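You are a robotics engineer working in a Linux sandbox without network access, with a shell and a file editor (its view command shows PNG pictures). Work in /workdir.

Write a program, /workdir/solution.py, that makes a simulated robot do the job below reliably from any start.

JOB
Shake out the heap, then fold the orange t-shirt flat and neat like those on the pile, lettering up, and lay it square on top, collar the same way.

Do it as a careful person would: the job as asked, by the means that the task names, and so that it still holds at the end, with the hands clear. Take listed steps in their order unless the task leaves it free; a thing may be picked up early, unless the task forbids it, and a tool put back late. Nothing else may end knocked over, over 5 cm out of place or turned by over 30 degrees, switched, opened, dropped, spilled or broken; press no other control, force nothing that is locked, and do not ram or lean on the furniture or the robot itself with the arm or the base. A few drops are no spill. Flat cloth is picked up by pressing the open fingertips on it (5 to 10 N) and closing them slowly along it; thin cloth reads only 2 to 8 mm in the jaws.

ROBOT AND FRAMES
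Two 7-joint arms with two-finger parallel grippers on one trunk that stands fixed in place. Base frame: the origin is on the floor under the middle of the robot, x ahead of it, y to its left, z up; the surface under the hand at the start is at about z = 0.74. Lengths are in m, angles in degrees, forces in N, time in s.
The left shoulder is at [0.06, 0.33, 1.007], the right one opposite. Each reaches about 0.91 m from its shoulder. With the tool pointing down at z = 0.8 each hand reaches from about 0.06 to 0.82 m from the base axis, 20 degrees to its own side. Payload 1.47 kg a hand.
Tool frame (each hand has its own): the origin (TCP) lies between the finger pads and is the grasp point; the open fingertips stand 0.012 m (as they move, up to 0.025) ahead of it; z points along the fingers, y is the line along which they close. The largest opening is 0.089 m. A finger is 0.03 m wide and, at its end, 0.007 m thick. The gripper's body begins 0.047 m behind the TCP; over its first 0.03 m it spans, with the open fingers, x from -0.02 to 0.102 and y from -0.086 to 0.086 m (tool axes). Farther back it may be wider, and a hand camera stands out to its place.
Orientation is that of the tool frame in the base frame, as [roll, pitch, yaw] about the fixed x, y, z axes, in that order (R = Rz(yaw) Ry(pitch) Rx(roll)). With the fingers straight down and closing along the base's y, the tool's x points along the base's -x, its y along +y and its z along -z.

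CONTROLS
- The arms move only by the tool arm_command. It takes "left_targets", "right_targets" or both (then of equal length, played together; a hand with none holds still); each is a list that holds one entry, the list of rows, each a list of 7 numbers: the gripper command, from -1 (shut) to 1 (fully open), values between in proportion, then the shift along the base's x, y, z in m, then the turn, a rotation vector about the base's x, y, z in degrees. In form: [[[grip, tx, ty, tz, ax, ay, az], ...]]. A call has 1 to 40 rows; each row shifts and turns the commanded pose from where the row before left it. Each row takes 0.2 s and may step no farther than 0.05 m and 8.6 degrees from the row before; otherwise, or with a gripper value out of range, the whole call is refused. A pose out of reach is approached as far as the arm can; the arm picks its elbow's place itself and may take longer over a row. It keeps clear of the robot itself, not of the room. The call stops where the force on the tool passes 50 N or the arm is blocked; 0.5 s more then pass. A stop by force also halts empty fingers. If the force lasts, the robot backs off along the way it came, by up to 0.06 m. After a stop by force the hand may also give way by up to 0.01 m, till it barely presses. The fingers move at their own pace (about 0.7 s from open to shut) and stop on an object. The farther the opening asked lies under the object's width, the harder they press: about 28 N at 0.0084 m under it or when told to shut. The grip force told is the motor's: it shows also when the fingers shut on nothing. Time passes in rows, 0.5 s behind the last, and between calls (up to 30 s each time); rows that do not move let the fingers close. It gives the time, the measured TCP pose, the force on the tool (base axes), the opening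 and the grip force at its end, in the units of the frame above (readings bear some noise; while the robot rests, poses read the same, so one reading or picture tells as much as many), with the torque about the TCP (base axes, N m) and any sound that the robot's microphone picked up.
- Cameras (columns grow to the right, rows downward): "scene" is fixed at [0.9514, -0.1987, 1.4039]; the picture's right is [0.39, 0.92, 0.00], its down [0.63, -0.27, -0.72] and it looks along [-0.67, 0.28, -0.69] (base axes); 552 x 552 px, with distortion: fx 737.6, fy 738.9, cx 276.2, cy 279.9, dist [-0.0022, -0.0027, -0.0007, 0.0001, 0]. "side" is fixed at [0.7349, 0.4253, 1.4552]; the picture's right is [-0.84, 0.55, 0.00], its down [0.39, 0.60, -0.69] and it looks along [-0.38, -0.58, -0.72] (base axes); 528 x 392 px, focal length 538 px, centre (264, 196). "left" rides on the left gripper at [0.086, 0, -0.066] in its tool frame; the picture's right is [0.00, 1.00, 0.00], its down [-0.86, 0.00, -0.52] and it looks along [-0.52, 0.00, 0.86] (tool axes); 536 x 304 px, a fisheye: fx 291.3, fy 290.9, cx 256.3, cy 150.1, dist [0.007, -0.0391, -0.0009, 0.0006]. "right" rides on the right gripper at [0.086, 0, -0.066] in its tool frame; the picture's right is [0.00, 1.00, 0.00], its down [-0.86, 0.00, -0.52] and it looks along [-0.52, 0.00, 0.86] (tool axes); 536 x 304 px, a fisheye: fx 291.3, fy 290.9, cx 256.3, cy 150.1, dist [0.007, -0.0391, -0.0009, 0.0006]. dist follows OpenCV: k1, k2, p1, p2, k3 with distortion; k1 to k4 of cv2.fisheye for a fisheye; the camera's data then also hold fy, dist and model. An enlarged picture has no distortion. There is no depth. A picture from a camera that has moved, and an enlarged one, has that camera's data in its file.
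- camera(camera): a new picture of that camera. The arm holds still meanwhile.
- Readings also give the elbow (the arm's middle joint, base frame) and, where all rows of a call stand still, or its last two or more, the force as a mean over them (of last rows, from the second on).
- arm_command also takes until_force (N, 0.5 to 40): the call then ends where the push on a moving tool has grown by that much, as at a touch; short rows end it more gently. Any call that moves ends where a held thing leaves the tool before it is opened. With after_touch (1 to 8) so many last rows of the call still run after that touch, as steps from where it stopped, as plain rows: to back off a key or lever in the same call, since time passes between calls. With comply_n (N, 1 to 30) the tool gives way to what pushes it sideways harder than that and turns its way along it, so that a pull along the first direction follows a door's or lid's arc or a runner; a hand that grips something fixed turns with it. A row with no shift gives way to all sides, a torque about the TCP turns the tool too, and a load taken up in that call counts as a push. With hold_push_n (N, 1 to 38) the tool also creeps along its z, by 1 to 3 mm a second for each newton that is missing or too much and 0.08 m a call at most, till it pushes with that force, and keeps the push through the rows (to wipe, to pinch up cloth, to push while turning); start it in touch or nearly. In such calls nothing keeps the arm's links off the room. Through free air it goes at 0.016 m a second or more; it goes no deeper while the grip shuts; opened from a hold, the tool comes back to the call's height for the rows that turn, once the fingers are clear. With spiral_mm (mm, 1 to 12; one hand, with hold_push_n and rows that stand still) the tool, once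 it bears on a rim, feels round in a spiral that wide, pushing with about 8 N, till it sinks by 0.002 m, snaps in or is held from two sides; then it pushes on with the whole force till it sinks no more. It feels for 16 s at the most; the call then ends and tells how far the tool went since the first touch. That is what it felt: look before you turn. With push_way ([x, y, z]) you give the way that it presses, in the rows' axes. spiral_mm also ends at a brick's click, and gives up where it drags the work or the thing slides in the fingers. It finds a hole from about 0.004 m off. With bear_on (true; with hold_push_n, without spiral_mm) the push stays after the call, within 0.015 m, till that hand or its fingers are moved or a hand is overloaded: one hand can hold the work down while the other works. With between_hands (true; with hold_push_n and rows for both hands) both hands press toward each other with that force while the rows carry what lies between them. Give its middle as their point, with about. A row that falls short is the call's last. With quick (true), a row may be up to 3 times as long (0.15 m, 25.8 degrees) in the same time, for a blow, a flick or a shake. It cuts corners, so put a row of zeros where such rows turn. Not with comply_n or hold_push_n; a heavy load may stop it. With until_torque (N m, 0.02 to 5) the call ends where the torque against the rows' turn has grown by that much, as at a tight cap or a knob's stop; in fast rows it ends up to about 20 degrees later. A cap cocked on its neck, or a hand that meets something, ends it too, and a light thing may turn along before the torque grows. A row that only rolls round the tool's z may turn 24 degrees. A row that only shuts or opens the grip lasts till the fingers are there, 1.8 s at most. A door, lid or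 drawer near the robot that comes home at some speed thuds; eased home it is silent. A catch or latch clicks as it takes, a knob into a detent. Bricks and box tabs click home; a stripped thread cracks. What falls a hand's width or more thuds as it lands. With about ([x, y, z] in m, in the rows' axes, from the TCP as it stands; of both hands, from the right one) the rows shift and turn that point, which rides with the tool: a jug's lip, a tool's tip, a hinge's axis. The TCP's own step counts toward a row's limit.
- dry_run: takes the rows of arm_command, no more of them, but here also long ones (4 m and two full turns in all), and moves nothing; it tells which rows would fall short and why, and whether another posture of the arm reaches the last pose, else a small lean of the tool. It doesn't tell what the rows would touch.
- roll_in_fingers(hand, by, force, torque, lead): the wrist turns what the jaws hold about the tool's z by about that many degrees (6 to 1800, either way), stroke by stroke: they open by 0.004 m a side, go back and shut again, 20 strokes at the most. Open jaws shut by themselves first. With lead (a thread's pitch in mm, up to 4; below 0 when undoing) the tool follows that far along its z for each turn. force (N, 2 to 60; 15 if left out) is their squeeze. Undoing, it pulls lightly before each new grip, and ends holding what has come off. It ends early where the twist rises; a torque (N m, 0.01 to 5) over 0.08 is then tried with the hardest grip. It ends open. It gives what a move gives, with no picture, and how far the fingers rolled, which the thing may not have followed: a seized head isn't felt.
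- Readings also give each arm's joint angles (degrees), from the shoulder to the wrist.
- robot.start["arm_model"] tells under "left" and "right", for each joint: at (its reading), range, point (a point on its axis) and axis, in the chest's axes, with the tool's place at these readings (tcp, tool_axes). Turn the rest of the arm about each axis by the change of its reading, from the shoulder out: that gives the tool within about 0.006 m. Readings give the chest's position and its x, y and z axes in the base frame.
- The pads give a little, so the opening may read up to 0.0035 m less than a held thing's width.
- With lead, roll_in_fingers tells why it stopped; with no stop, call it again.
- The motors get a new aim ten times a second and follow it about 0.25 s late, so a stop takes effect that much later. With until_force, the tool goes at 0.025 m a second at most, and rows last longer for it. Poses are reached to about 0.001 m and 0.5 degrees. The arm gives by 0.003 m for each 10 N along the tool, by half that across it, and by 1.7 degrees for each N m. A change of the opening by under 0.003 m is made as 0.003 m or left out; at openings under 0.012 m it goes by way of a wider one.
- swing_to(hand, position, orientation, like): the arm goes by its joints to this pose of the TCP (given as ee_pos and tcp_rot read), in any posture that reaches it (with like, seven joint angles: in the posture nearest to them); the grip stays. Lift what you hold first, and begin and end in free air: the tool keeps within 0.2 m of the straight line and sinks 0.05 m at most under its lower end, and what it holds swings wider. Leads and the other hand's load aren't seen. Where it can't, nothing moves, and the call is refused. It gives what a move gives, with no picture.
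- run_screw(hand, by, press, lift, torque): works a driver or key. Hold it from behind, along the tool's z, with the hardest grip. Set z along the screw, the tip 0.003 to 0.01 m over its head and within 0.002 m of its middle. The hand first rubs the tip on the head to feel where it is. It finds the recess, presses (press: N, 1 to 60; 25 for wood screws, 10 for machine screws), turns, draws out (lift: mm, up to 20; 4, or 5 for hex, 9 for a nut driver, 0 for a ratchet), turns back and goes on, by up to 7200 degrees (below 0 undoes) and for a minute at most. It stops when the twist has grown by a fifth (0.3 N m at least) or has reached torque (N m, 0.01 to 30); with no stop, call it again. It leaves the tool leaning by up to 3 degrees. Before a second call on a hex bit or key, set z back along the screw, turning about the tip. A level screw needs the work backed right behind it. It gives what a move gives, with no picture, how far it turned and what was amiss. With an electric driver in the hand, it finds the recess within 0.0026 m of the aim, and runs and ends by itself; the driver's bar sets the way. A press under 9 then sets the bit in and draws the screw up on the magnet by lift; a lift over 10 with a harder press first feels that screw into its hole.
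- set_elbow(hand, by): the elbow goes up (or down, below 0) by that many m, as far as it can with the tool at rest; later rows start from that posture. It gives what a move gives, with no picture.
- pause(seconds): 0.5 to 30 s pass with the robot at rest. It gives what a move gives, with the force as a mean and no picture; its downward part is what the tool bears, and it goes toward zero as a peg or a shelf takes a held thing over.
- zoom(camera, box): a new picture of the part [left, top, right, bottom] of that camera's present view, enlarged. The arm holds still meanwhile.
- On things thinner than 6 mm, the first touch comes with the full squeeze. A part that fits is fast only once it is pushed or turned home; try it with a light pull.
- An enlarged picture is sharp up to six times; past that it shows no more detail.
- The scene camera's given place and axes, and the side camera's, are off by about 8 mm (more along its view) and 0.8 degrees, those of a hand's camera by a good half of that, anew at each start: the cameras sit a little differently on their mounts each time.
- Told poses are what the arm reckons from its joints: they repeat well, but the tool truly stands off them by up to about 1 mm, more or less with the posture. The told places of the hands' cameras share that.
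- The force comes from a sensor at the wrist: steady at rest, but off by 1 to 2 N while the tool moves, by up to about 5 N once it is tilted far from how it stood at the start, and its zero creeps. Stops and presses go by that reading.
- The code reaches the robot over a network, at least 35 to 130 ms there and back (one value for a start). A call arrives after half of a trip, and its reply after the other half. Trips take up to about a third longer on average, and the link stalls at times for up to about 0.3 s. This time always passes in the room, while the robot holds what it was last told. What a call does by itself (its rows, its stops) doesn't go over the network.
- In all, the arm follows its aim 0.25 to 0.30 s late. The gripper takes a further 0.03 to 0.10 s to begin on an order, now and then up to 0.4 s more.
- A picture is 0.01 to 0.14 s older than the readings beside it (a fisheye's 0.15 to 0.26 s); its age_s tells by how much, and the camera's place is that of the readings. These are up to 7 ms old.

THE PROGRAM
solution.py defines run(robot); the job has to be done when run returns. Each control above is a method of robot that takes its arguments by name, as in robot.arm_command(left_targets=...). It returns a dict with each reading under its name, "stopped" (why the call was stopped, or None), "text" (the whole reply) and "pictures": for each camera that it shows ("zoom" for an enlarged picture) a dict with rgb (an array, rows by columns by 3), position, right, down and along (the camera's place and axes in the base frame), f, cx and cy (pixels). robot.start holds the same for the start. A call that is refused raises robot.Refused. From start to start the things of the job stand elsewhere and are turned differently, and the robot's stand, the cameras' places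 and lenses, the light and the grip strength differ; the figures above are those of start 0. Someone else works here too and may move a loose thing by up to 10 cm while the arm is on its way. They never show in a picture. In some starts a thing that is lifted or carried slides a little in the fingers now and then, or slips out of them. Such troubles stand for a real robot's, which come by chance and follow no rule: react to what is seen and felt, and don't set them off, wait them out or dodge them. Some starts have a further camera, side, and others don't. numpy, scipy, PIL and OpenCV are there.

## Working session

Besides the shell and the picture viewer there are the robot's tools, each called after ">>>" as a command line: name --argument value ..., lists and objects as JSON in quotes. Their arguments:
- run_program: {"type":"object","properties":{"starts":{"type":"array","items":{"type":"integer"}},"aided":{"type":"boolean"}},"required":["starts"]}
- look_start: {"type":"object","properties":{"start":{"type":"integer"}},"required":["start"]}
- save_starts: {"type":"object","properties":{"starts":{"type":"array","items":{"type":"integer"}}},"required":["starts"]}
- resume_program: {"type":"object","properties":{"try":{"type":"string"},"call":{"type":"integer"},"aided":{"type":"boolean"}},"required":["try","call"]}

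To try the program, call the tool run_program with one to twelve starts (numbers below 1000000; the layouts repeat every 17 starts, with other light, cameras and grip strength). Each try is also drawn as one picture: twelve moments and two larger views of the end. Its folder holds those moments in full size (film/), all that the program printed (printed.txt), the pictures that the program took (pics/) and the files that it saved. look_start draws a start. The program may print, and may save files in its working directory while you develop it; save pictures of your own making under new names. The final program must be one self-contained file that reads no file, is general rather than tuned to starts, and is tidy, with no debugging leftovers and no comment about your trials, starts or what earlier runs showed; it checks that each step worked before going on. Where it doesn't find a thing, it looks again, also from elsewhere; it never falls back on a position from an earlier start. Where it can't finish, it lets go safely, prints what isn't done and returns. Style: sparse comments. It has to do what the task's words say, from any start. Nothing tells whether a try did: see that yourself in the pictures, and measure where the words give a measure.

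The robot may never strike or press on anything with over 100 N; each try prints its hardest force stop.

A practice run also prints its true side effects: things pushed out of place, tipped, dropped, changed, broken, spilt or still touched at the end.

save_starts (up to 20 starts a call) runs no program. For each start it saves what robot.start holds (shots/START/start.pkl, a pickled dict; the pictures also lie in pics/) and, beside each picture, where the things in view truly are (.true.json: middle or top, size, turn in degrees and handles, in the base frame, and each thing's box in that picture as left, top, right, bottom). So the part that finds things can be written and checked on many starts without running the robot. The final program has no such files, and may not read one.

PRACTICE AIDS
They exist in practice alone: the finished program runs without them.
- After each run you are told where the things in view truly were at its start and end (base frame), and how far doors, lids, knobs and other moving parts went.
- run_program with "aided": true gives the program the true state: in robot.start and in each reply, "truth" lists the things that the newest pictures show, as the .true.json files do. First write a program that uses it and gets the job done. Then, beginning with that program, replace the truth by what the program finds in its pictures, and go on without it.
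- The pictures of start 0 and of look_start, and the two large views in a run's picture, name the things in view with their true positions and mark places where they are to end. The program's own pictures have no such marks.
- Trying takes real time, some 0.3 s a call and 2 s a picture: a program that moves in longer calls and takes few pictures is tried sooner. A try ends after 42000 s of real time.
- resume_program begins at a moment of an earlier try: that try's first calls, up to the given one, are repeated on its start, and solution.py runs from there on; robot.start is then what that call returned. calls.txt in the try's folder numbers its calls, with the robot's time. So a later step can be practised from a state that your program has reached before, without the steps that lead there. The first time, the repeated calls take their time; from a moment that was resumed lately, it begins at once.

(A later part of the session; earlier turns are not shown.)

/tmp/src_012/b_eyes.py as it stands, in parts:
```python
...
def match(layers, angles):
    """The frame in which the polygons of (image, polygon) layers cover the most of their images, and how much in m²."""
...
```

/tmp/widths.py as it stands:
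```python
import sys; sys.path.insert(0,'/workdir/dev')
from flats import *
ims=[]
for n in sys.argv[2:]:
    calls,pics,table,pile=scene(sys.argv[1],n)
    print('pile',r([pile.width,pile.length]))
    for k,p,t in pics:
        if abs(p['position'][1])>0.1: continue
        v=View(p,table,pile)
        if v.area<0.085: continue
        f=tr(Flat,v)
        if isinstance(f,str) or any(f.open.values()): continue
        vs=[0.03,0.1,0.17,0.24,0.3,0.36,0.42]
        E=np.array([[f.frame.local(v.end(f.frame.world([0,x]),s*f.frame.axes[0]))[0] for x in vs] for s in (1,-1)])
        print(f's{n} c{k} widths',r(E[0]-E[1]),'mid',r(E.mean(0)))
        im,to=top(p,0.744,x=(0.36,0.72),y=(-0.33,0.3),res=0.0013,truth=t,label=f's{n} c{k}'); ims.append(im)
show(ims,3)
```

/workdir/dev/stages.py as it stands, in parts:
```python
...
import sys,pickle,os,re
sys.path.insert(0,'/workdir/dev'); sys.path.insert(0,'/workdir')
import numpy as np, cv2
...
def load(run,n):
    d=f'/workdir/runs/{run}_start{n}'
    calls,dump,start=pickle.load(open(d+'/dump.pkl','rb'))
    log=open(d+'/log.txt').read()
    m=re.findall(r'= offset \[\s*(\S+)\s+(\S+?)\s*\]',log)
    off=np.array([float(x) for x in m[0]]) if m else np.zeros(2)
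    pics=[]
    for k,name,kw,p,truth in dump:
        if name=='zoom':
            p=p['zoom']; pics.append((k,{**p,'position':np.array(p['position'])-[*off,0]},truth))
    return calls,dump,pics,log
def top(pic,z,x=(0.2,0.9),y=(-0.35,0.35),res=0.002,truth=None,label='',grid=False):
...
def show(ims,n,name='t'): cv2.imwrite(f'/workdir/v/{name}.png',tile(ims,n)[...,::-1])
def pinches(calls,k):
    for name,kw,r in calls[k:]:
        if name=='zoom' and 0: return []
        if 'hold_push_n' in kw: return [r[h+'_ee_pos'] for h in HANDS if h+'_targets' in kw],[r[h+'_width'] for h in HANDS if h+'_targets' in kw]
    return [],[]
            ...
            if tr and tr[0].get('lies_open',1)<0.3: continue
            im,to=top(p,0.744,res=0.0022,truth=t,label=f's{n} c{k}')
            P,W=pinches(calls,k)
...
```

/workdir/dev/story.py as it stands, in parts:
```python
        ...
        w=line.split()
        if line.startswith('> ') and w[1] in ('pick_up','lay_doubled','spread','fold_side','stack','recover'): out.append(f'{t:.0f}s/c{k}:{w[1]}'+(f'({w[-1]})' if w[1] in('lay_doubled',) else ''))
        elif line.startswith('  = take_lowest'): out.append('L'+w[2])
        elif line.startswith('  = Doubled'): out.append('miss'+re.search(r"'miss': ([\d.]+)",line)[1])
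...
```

View /workdir/v/t1.png

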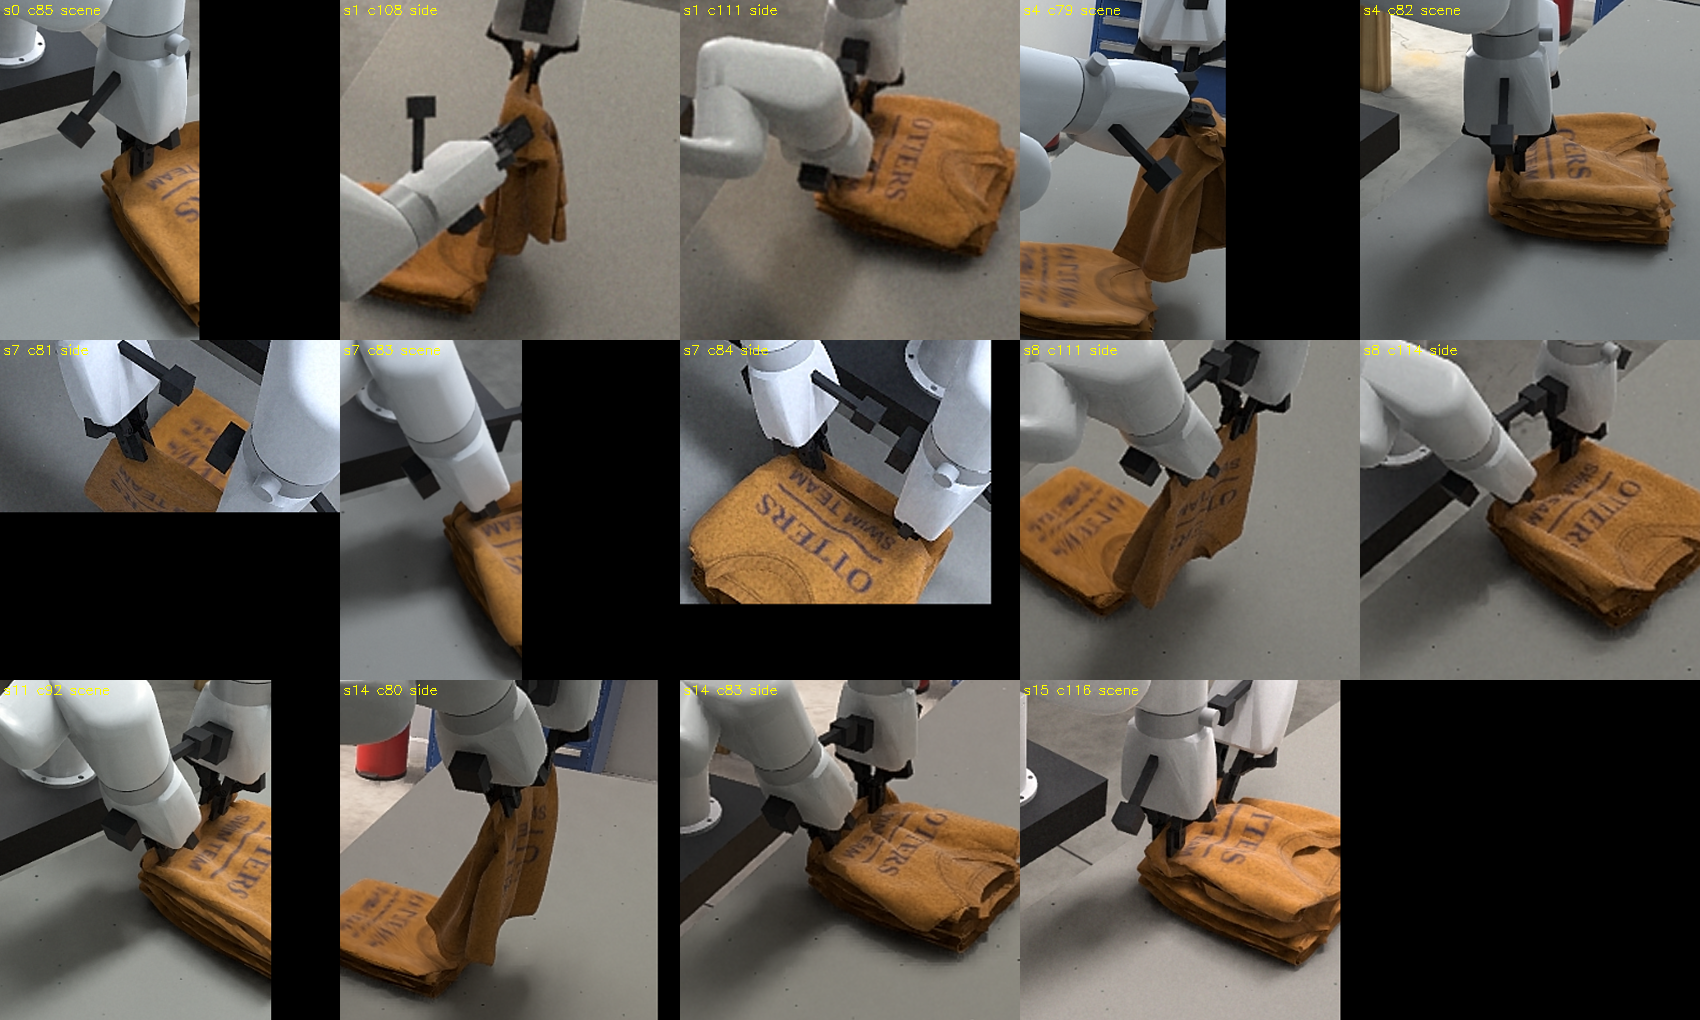

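View /workdir/v/t.png

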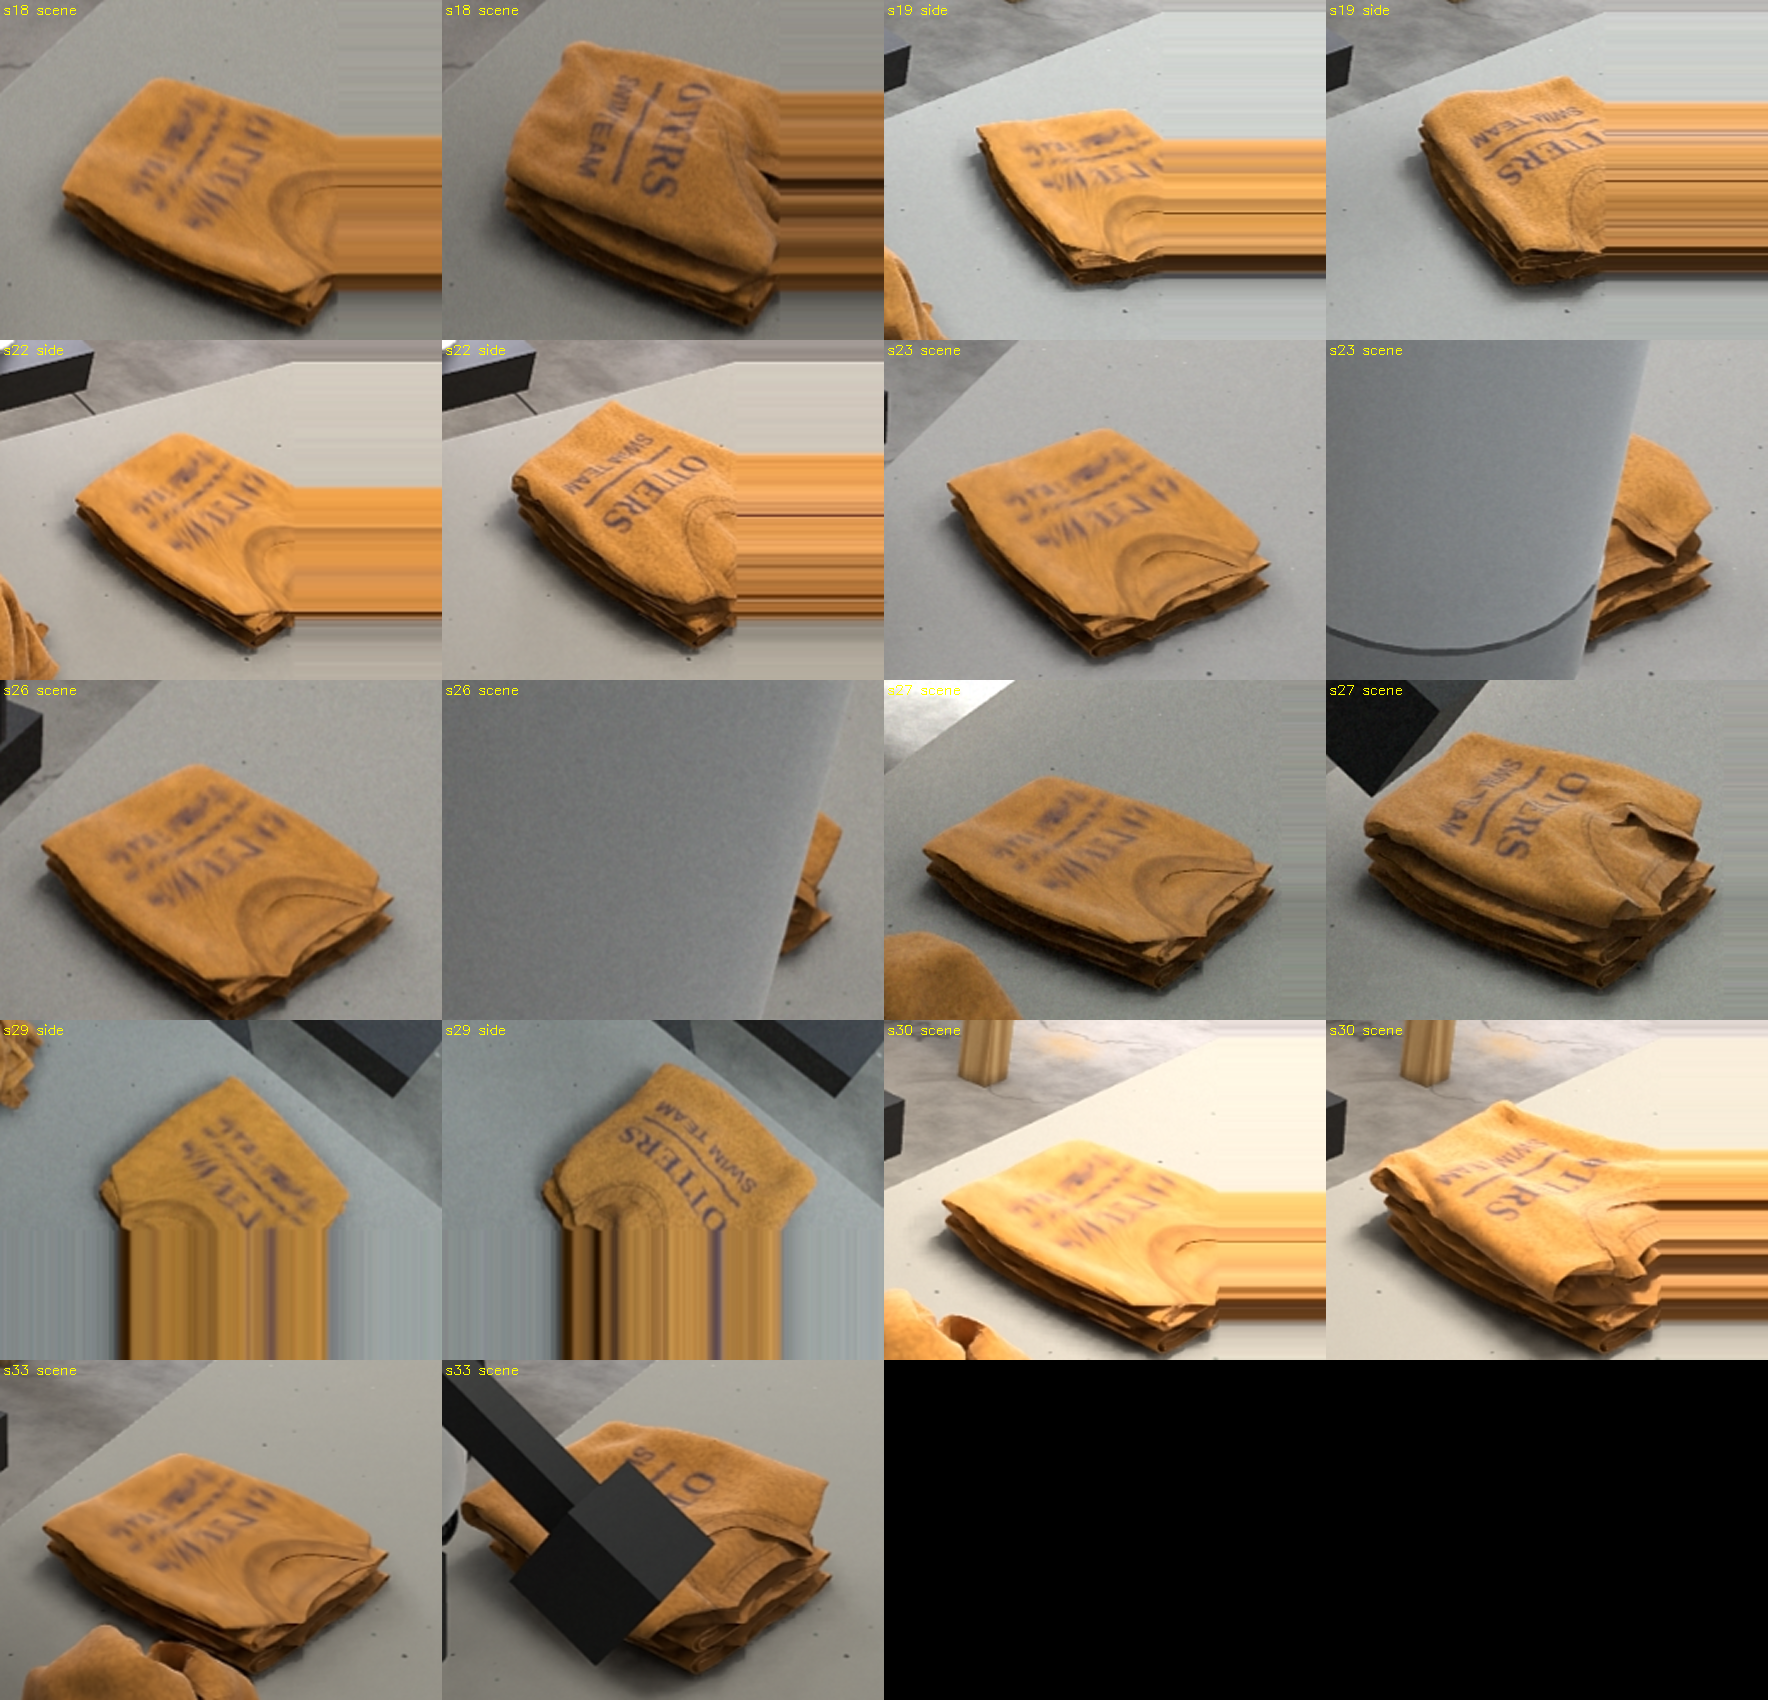

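```bash
cd /workdir && cp v/t.png v/t2.png; python3 /tmp/widths.py 012 18 19 20 22 23 26 27 29 30 33 32; python3 /tmp/neck2.py 012 17 18 19 20 22 23 26 27 29 30 32 33 | cut -c1-200; python3 -c "
import pickle;s=pickle.load(open('shots/0/start.pkl','rb'));print(s['arm_model']['left']['range'])"
```

```text
pile [209, 234]
s18 c76 widths [194, 197, 196, 193, 198, 206, 215] mid [7, 7, 6, 5, 5, 1, -3]
pile [208, 234]
s19 c61 widths [199, 198, 197, 197, 198, 198, 208] mid [-6, -5, -3, -3, -2, -2, 0]
pile [209, 235]
s20 c99 widths [205, 201, 199, 198, 193, 197, 207] mid [-1, -3, -3, -3, -5, -5, -3]
pile [211, 235]
s22 c52 widths [199, 199, 199, 200, 197, 201, 211] mid [1, 0, -1, 0, 3, 1, -3]
pile [211, 234]
s23 c59 widths [205, 201, 199, 196, 197, 203, 209] mid [4, 6, 5, 6, 3, 2, 0]
pile [209, 233]
s26 c67 widths [199, 200, 202, 207, 209, 214, 216] mid [-9, -6, -3, -1, 3, 3, -2]
pile [211, 236]
s27 c52 widths [197, 197, 195, 191, 191, 194, 201] mid [-8, -8, -7, -5, -1, 1, -2]
pile [212, 236]
s29 c78 widths [209, 211, 209, 206, 205, 211, 219] mid [-2, 1, 2, 3, 3, 2, 1]
pile [209, 234]
s30 c46 widths [196, 193, 189, 186, 189, 197, 203] mid [-9, -7, -4, -3, 0, 1, -1]
pile [212, 236]
s33 c54 widths [203, 205, 199, 205, 203, 208, 216] mid [2, 1, 0, 0, 2, 2, -2]
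pile [210, 233]
s17 c100 cpu 0.4 neck [8, 462] print 22 fit -3 pinch [[117, 18], [103, 439]] edges ['open', -132] ['the first fold is out of place'] 
s17 c107 cpu 0.4 neck [12, 463] print 0 fit -2 pinch [] edges [88, 'open'] [[-91, -99]] 
s18 c62 cpu 0.4 neck [12, 457] print 2 fit 2 pinch [[104, 23], [113, 423]] edges ['open', -113] ['the first fold is out of place'] 
s18 c68 cpu 0.4 neck [4, 465] print -4 fit -1 pinch [[-90, 17], [-105, 429]] edges [90, 'open'] [[-92, -106]] 
s18 c76 cpu 0.4 neck [2, 468] print 5 fit 0 pinch [[-51, 236], [59, 240]] edges [102, -104] [] [4, 237]
s18 c88 faults [0.5  1.51 0.14 2.08]
s18 c96 faults [0.45 1.58 0.26 1.81]
s19 c41 cpu 0.5 neck [-120, 440] print 58 fit 58 pinch [[84, 70], [38, 443]] edges ['?', 'open'] ["an edge isn't straight"] 
s19 c49 cpu 0.4 neck [12, 466] print -2 fit 0 pinch [[-99, 25], [-83, 434]] edges [145, 'open'] ['the first fold is out of place'] 
s19 c55 cpu 0.4 neck [-5, 466] print 1 fit 0 pinch [[85, 18], [105, 433]] edges ['open', -91] [[84, 103]] 
s19 c61 cpu 0.4 neck [-8, 471] print 4 fit 0 pinch [[-59, 237], [51, 238]] edges [108, -92] [] [-3, 236]
s19 c73 faults [0.88 1.27 0.08 0.93]
s19 c81 faults [0.85 1.24 0.08 0.82]
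s20 c87 cpu 0.6 neck [-10, 459] print -8 fit -8 pinch [[-101, 18], [-114, 425]] edges [129, 'open'] ['the first fold is out of place'] 
s20 c93 cpu 0.6 neck [-8, 461] print 5 fit 1 pinch [[96, 15], [100, 433]] edges ['open', -93] [[97, 100]] 
s20 c99 cpu 0.6 neck [-8, 470] print -4 fit 1 pinch [[54, 234], [-57, 235]] edges [102, -93] [] [-3, 236]
s22 c40 cpu 0.6 neck [16, 456] print -4 fit -5 pinch [[104, 22], [109, 429]] edges ['open', -112] ['the first fold is out of place'] 
s22 c46 cpu 0.6 neck [19, 461] print -12 fit -3 pinch [[-87, 17], [-97, 435]] edges [79, 'open'] [[-88, -97]] 
s22 c52 cpu 0.6 neck [12, 462] print -4 fit -5 pinch [[-56, 230], [55, 234]] edges [90, -112] [] [0, 232]
s22 c66 faults [0.5  0.28 0.73 0.26]
s23 c41 cpu 0.6 neck [-5, 465] print -1 fit -7 pinch [[-105, 25], [-110, 420]] edges [105, 'open'] ['the first fold is out of place'] 
s23 c47 cpu 0.6 neck [-5, 460] print 7 fit -4 pinch [[97, 17], [87, 438]] edges ['open', '?'] ["an edge isn't straight"] 
s23 c53 cpu 0.6 neck [3, 465] print -2 fit -1 pinch [[-84, 17], [-108, 429]] edges [90, 'open'] [[-83, -107]] 
s23 c59 cpu 0.6 neck [8, 470] print -4 fit -4 pinch [[62, 235], [-51, 236]] edges [94, -107] [] [4, 234]
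s23 c69 faults [0.75 0.26 0.69 0.21]
s26 c55 cpu 0.6 neck [8, 458] print 1 fit 0 pinch [[108, 38], [106, 425]] edges ['open', -111] ['the first fold is out of place'] 
s26 c61 cpu 0.6 neck [1, 459] print 0 fit 1 pinch [[-93, 20], [-104, 423]] edges [94, 'open'] [[-94, -105]] 
s26 c67 cpu 0.4 neck [1, 463] print 2 fit -2 pinch [[-57, 231], [54, 231]] edges [112, -104] [] [-1, 232]
s26 c81 faults [0.52 0.15 0.06 0.89]
s27 c31 cpu 0.4 neck [149, 133] print -79 fit -79 pinch [[185, 269], [-91, 531]] edges ['open', -250] ['the first fold is out of place'] 
s27 c40 cpu 0.4 neck [5, 457] print 11 fit 2 pinch [[97, 25], [106, 434]] edges ['open', -116] ['the first fold is out of place'] 
s27 c46 cpu 0.4 neck [11, 460] print -5 fit 4 pinch [[-88, 12], [-96, 428]] edges [86, 'open'] [[-89, -98]] 
s27 c52 cpu 0.4 neck [0, 475] print 7 fit 7 pinch [[50, 235], [-60, 236]] edges [98, -94] [] [-4, 236]
s27 c64 faults [1.1  1.84 0.37 1.72]
s27 c72 faults [1.34 2.1  0.42 1.72]
s29 c66 cpu 0.4 neck [-4, 464] print -2 fit -2 pinch [[103, 27], [95, 422]] edges ['open', -168] ['the first fold is out of place'] 
s29 c72 cpu 0.4 neck [6, 462] print -7 fit 0 pinch [[-86, 16], [-101, 433]] edges [90, 'open'] [[-88, -103]] 
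s29 c78 cpu 0.4 neck [3, 467] print -1 fit -2 pinch [[-54, 236], [56, 238]] edges [103, -104] [] [2, 237]
s29 c92 faults [1.28 0.23 0.5  0.63]
s29 c99 faults [1.39 0.17 0.52 0.34]
s30 c33 cpu 0.4 neck [6, 456] print 38 fit 3 pinch [[100, 25], [105, 430]] edges ['open', -104] ['the first fold is out of place'] 
s30 c40 cpu 0.4 neck [12, 464] print -3 fit 4 pinch [[-95, 20], [-94, 438]] edges [93, 'open'] [[-94, -93]] 
s30 c46 cpu 0.4 neck [5, 463] print 1 fit 4 pinch [[55, 237], [-56, 241]] edges [94, -98] [] [-3, 237]
s30 c55 faults [0.74 0.67 0.41 0.21]
s32 c41 cpu 0.4 neck [-24, 461] print 34 fit 6 pinch [[181, 70], [90, 431]] edges ['open', -54] ['the first fold is out of place'] 
s32 c49 cpu 0.4 neck [-8, 464] print 9 fit 7 pinch [[-190, 60], [-139, 409]] edges [111, 'open'] ['the first fold is out of place'] 
s32 c57 cpu 0.4 neck [17, 459] print 21 fit 9 pinch [[134, 43], [125, 427]] edges ['open', -120] ['the first fold is out of place'] 
s32 c64 cpu 0.5 neck [4, 453] print 5 fit 8 pinch [[-104, 26], [-86, 429]] edges ['?', 'open'] ["an edge isn't straight"] 
s32 c70 cpu 0.4 neck [-11, 457] print 27 fit 3 pinch [[99, 35], [90, 427]] edges ['open', '?'] ["an edge isn't straight"] 
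s32 c77 cpu 0.4 neck [-2, 458] print 4 fit 4 pinch [[-88, 27], [-93, 426]] edges ['?', 'open'] ["an edge isn't straight"] 
s32 c83 cpu 0.4 neck [-3, 466] print 15 fit 4 pinch [[84, 29], [100, 431]] edges ['open', '?'] ["an edge isn't straight"] 
s32 c90 cpu 0.4 neck [-1, 464] print 4 fit 3 pinch [[-95, 21], [-103, 426]] edges [98, 'open'] [[-97, -105]] 
s33 c41 cpu 0.4 neck [15, 456] print 16 fit -1 pinch [[103, 23], [107, 419]] edges ['open', -139] ['the first fold is out of place'] 
s33 c47 cpu 0.4 neck [16, 461] print -5 fit -3 pinch [[-94, 15], [-95, 432]] edges [90, 'open'] [[-92, -95]] 
s33 c54 cpu 0.4 neck [3, 466] print 1 fit 5 pinch [[58, 233], [-54, 237]] edges [102, -107] [] [0, 234]
s33 c63 faults [1.23 0.7  0.34 0.43]
s33 c70 faults [1.28 0.71 0.31 0.48]
[[-175.0, 175.0], [-116.0, 118.0], [-175.0, 175.0], [-3.0, 181.0], [-175.0, 175.0], [-95.0, 178.0], [-175.0, 175.0]]
```

```bash
cd /workdir && cat > dev/states.py <<'E'
"""states.py RUN COLS STEP starts: top views taken right after a step"""
import sys; sys.path.insert(0,'/workdir/dev')
from stages import *
ims=[]
for n in sys.argv[4:]:
    calls,dump,pics,log=load(sys.argv[1],n); stage={}; cur=''
    for line in log.splitlines():
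        if line.startswith('> ') and line.split()[1] in ('take_lowest','spread','fold_side','stack','lay_doubled','recover','pick_up'): cur=line.split()[1]
        m=re.match(r'\[(\d+) ',line)
        if m: stage[int(m[1])]=cur
    for k,p,t in pics:
        if stage[k] not in sys.argv[3].split(',') or abs(p['position'][1])>0.1: continue
        im,to=top(p,0.744,x=(0.22,0.88),res=float(os.environ.get('R',0.0022)),truth=t,label=f's{n} c{k}')
        P,W=pinches(calls,k)
        for q,w in zip(P,W): cv2.drawMarker(im,to(q),(0,255,255),0,8,1); cv2.putText(im,'%.1f'%(w*1000),to(q),0,0.4,(0,255,255),1)
        ims.append(im)
show(ims,int(sys.argv[2]))
E
python3 dev/states.py 012 6 lay_doubled 17 18 19 20 22 23 26 27 29 30 32 33; cp v/t.png v/t1.png; python3 dev/states.py 012 6 spread,fold_side 17 19 23 32
```

```text
(no output)
```

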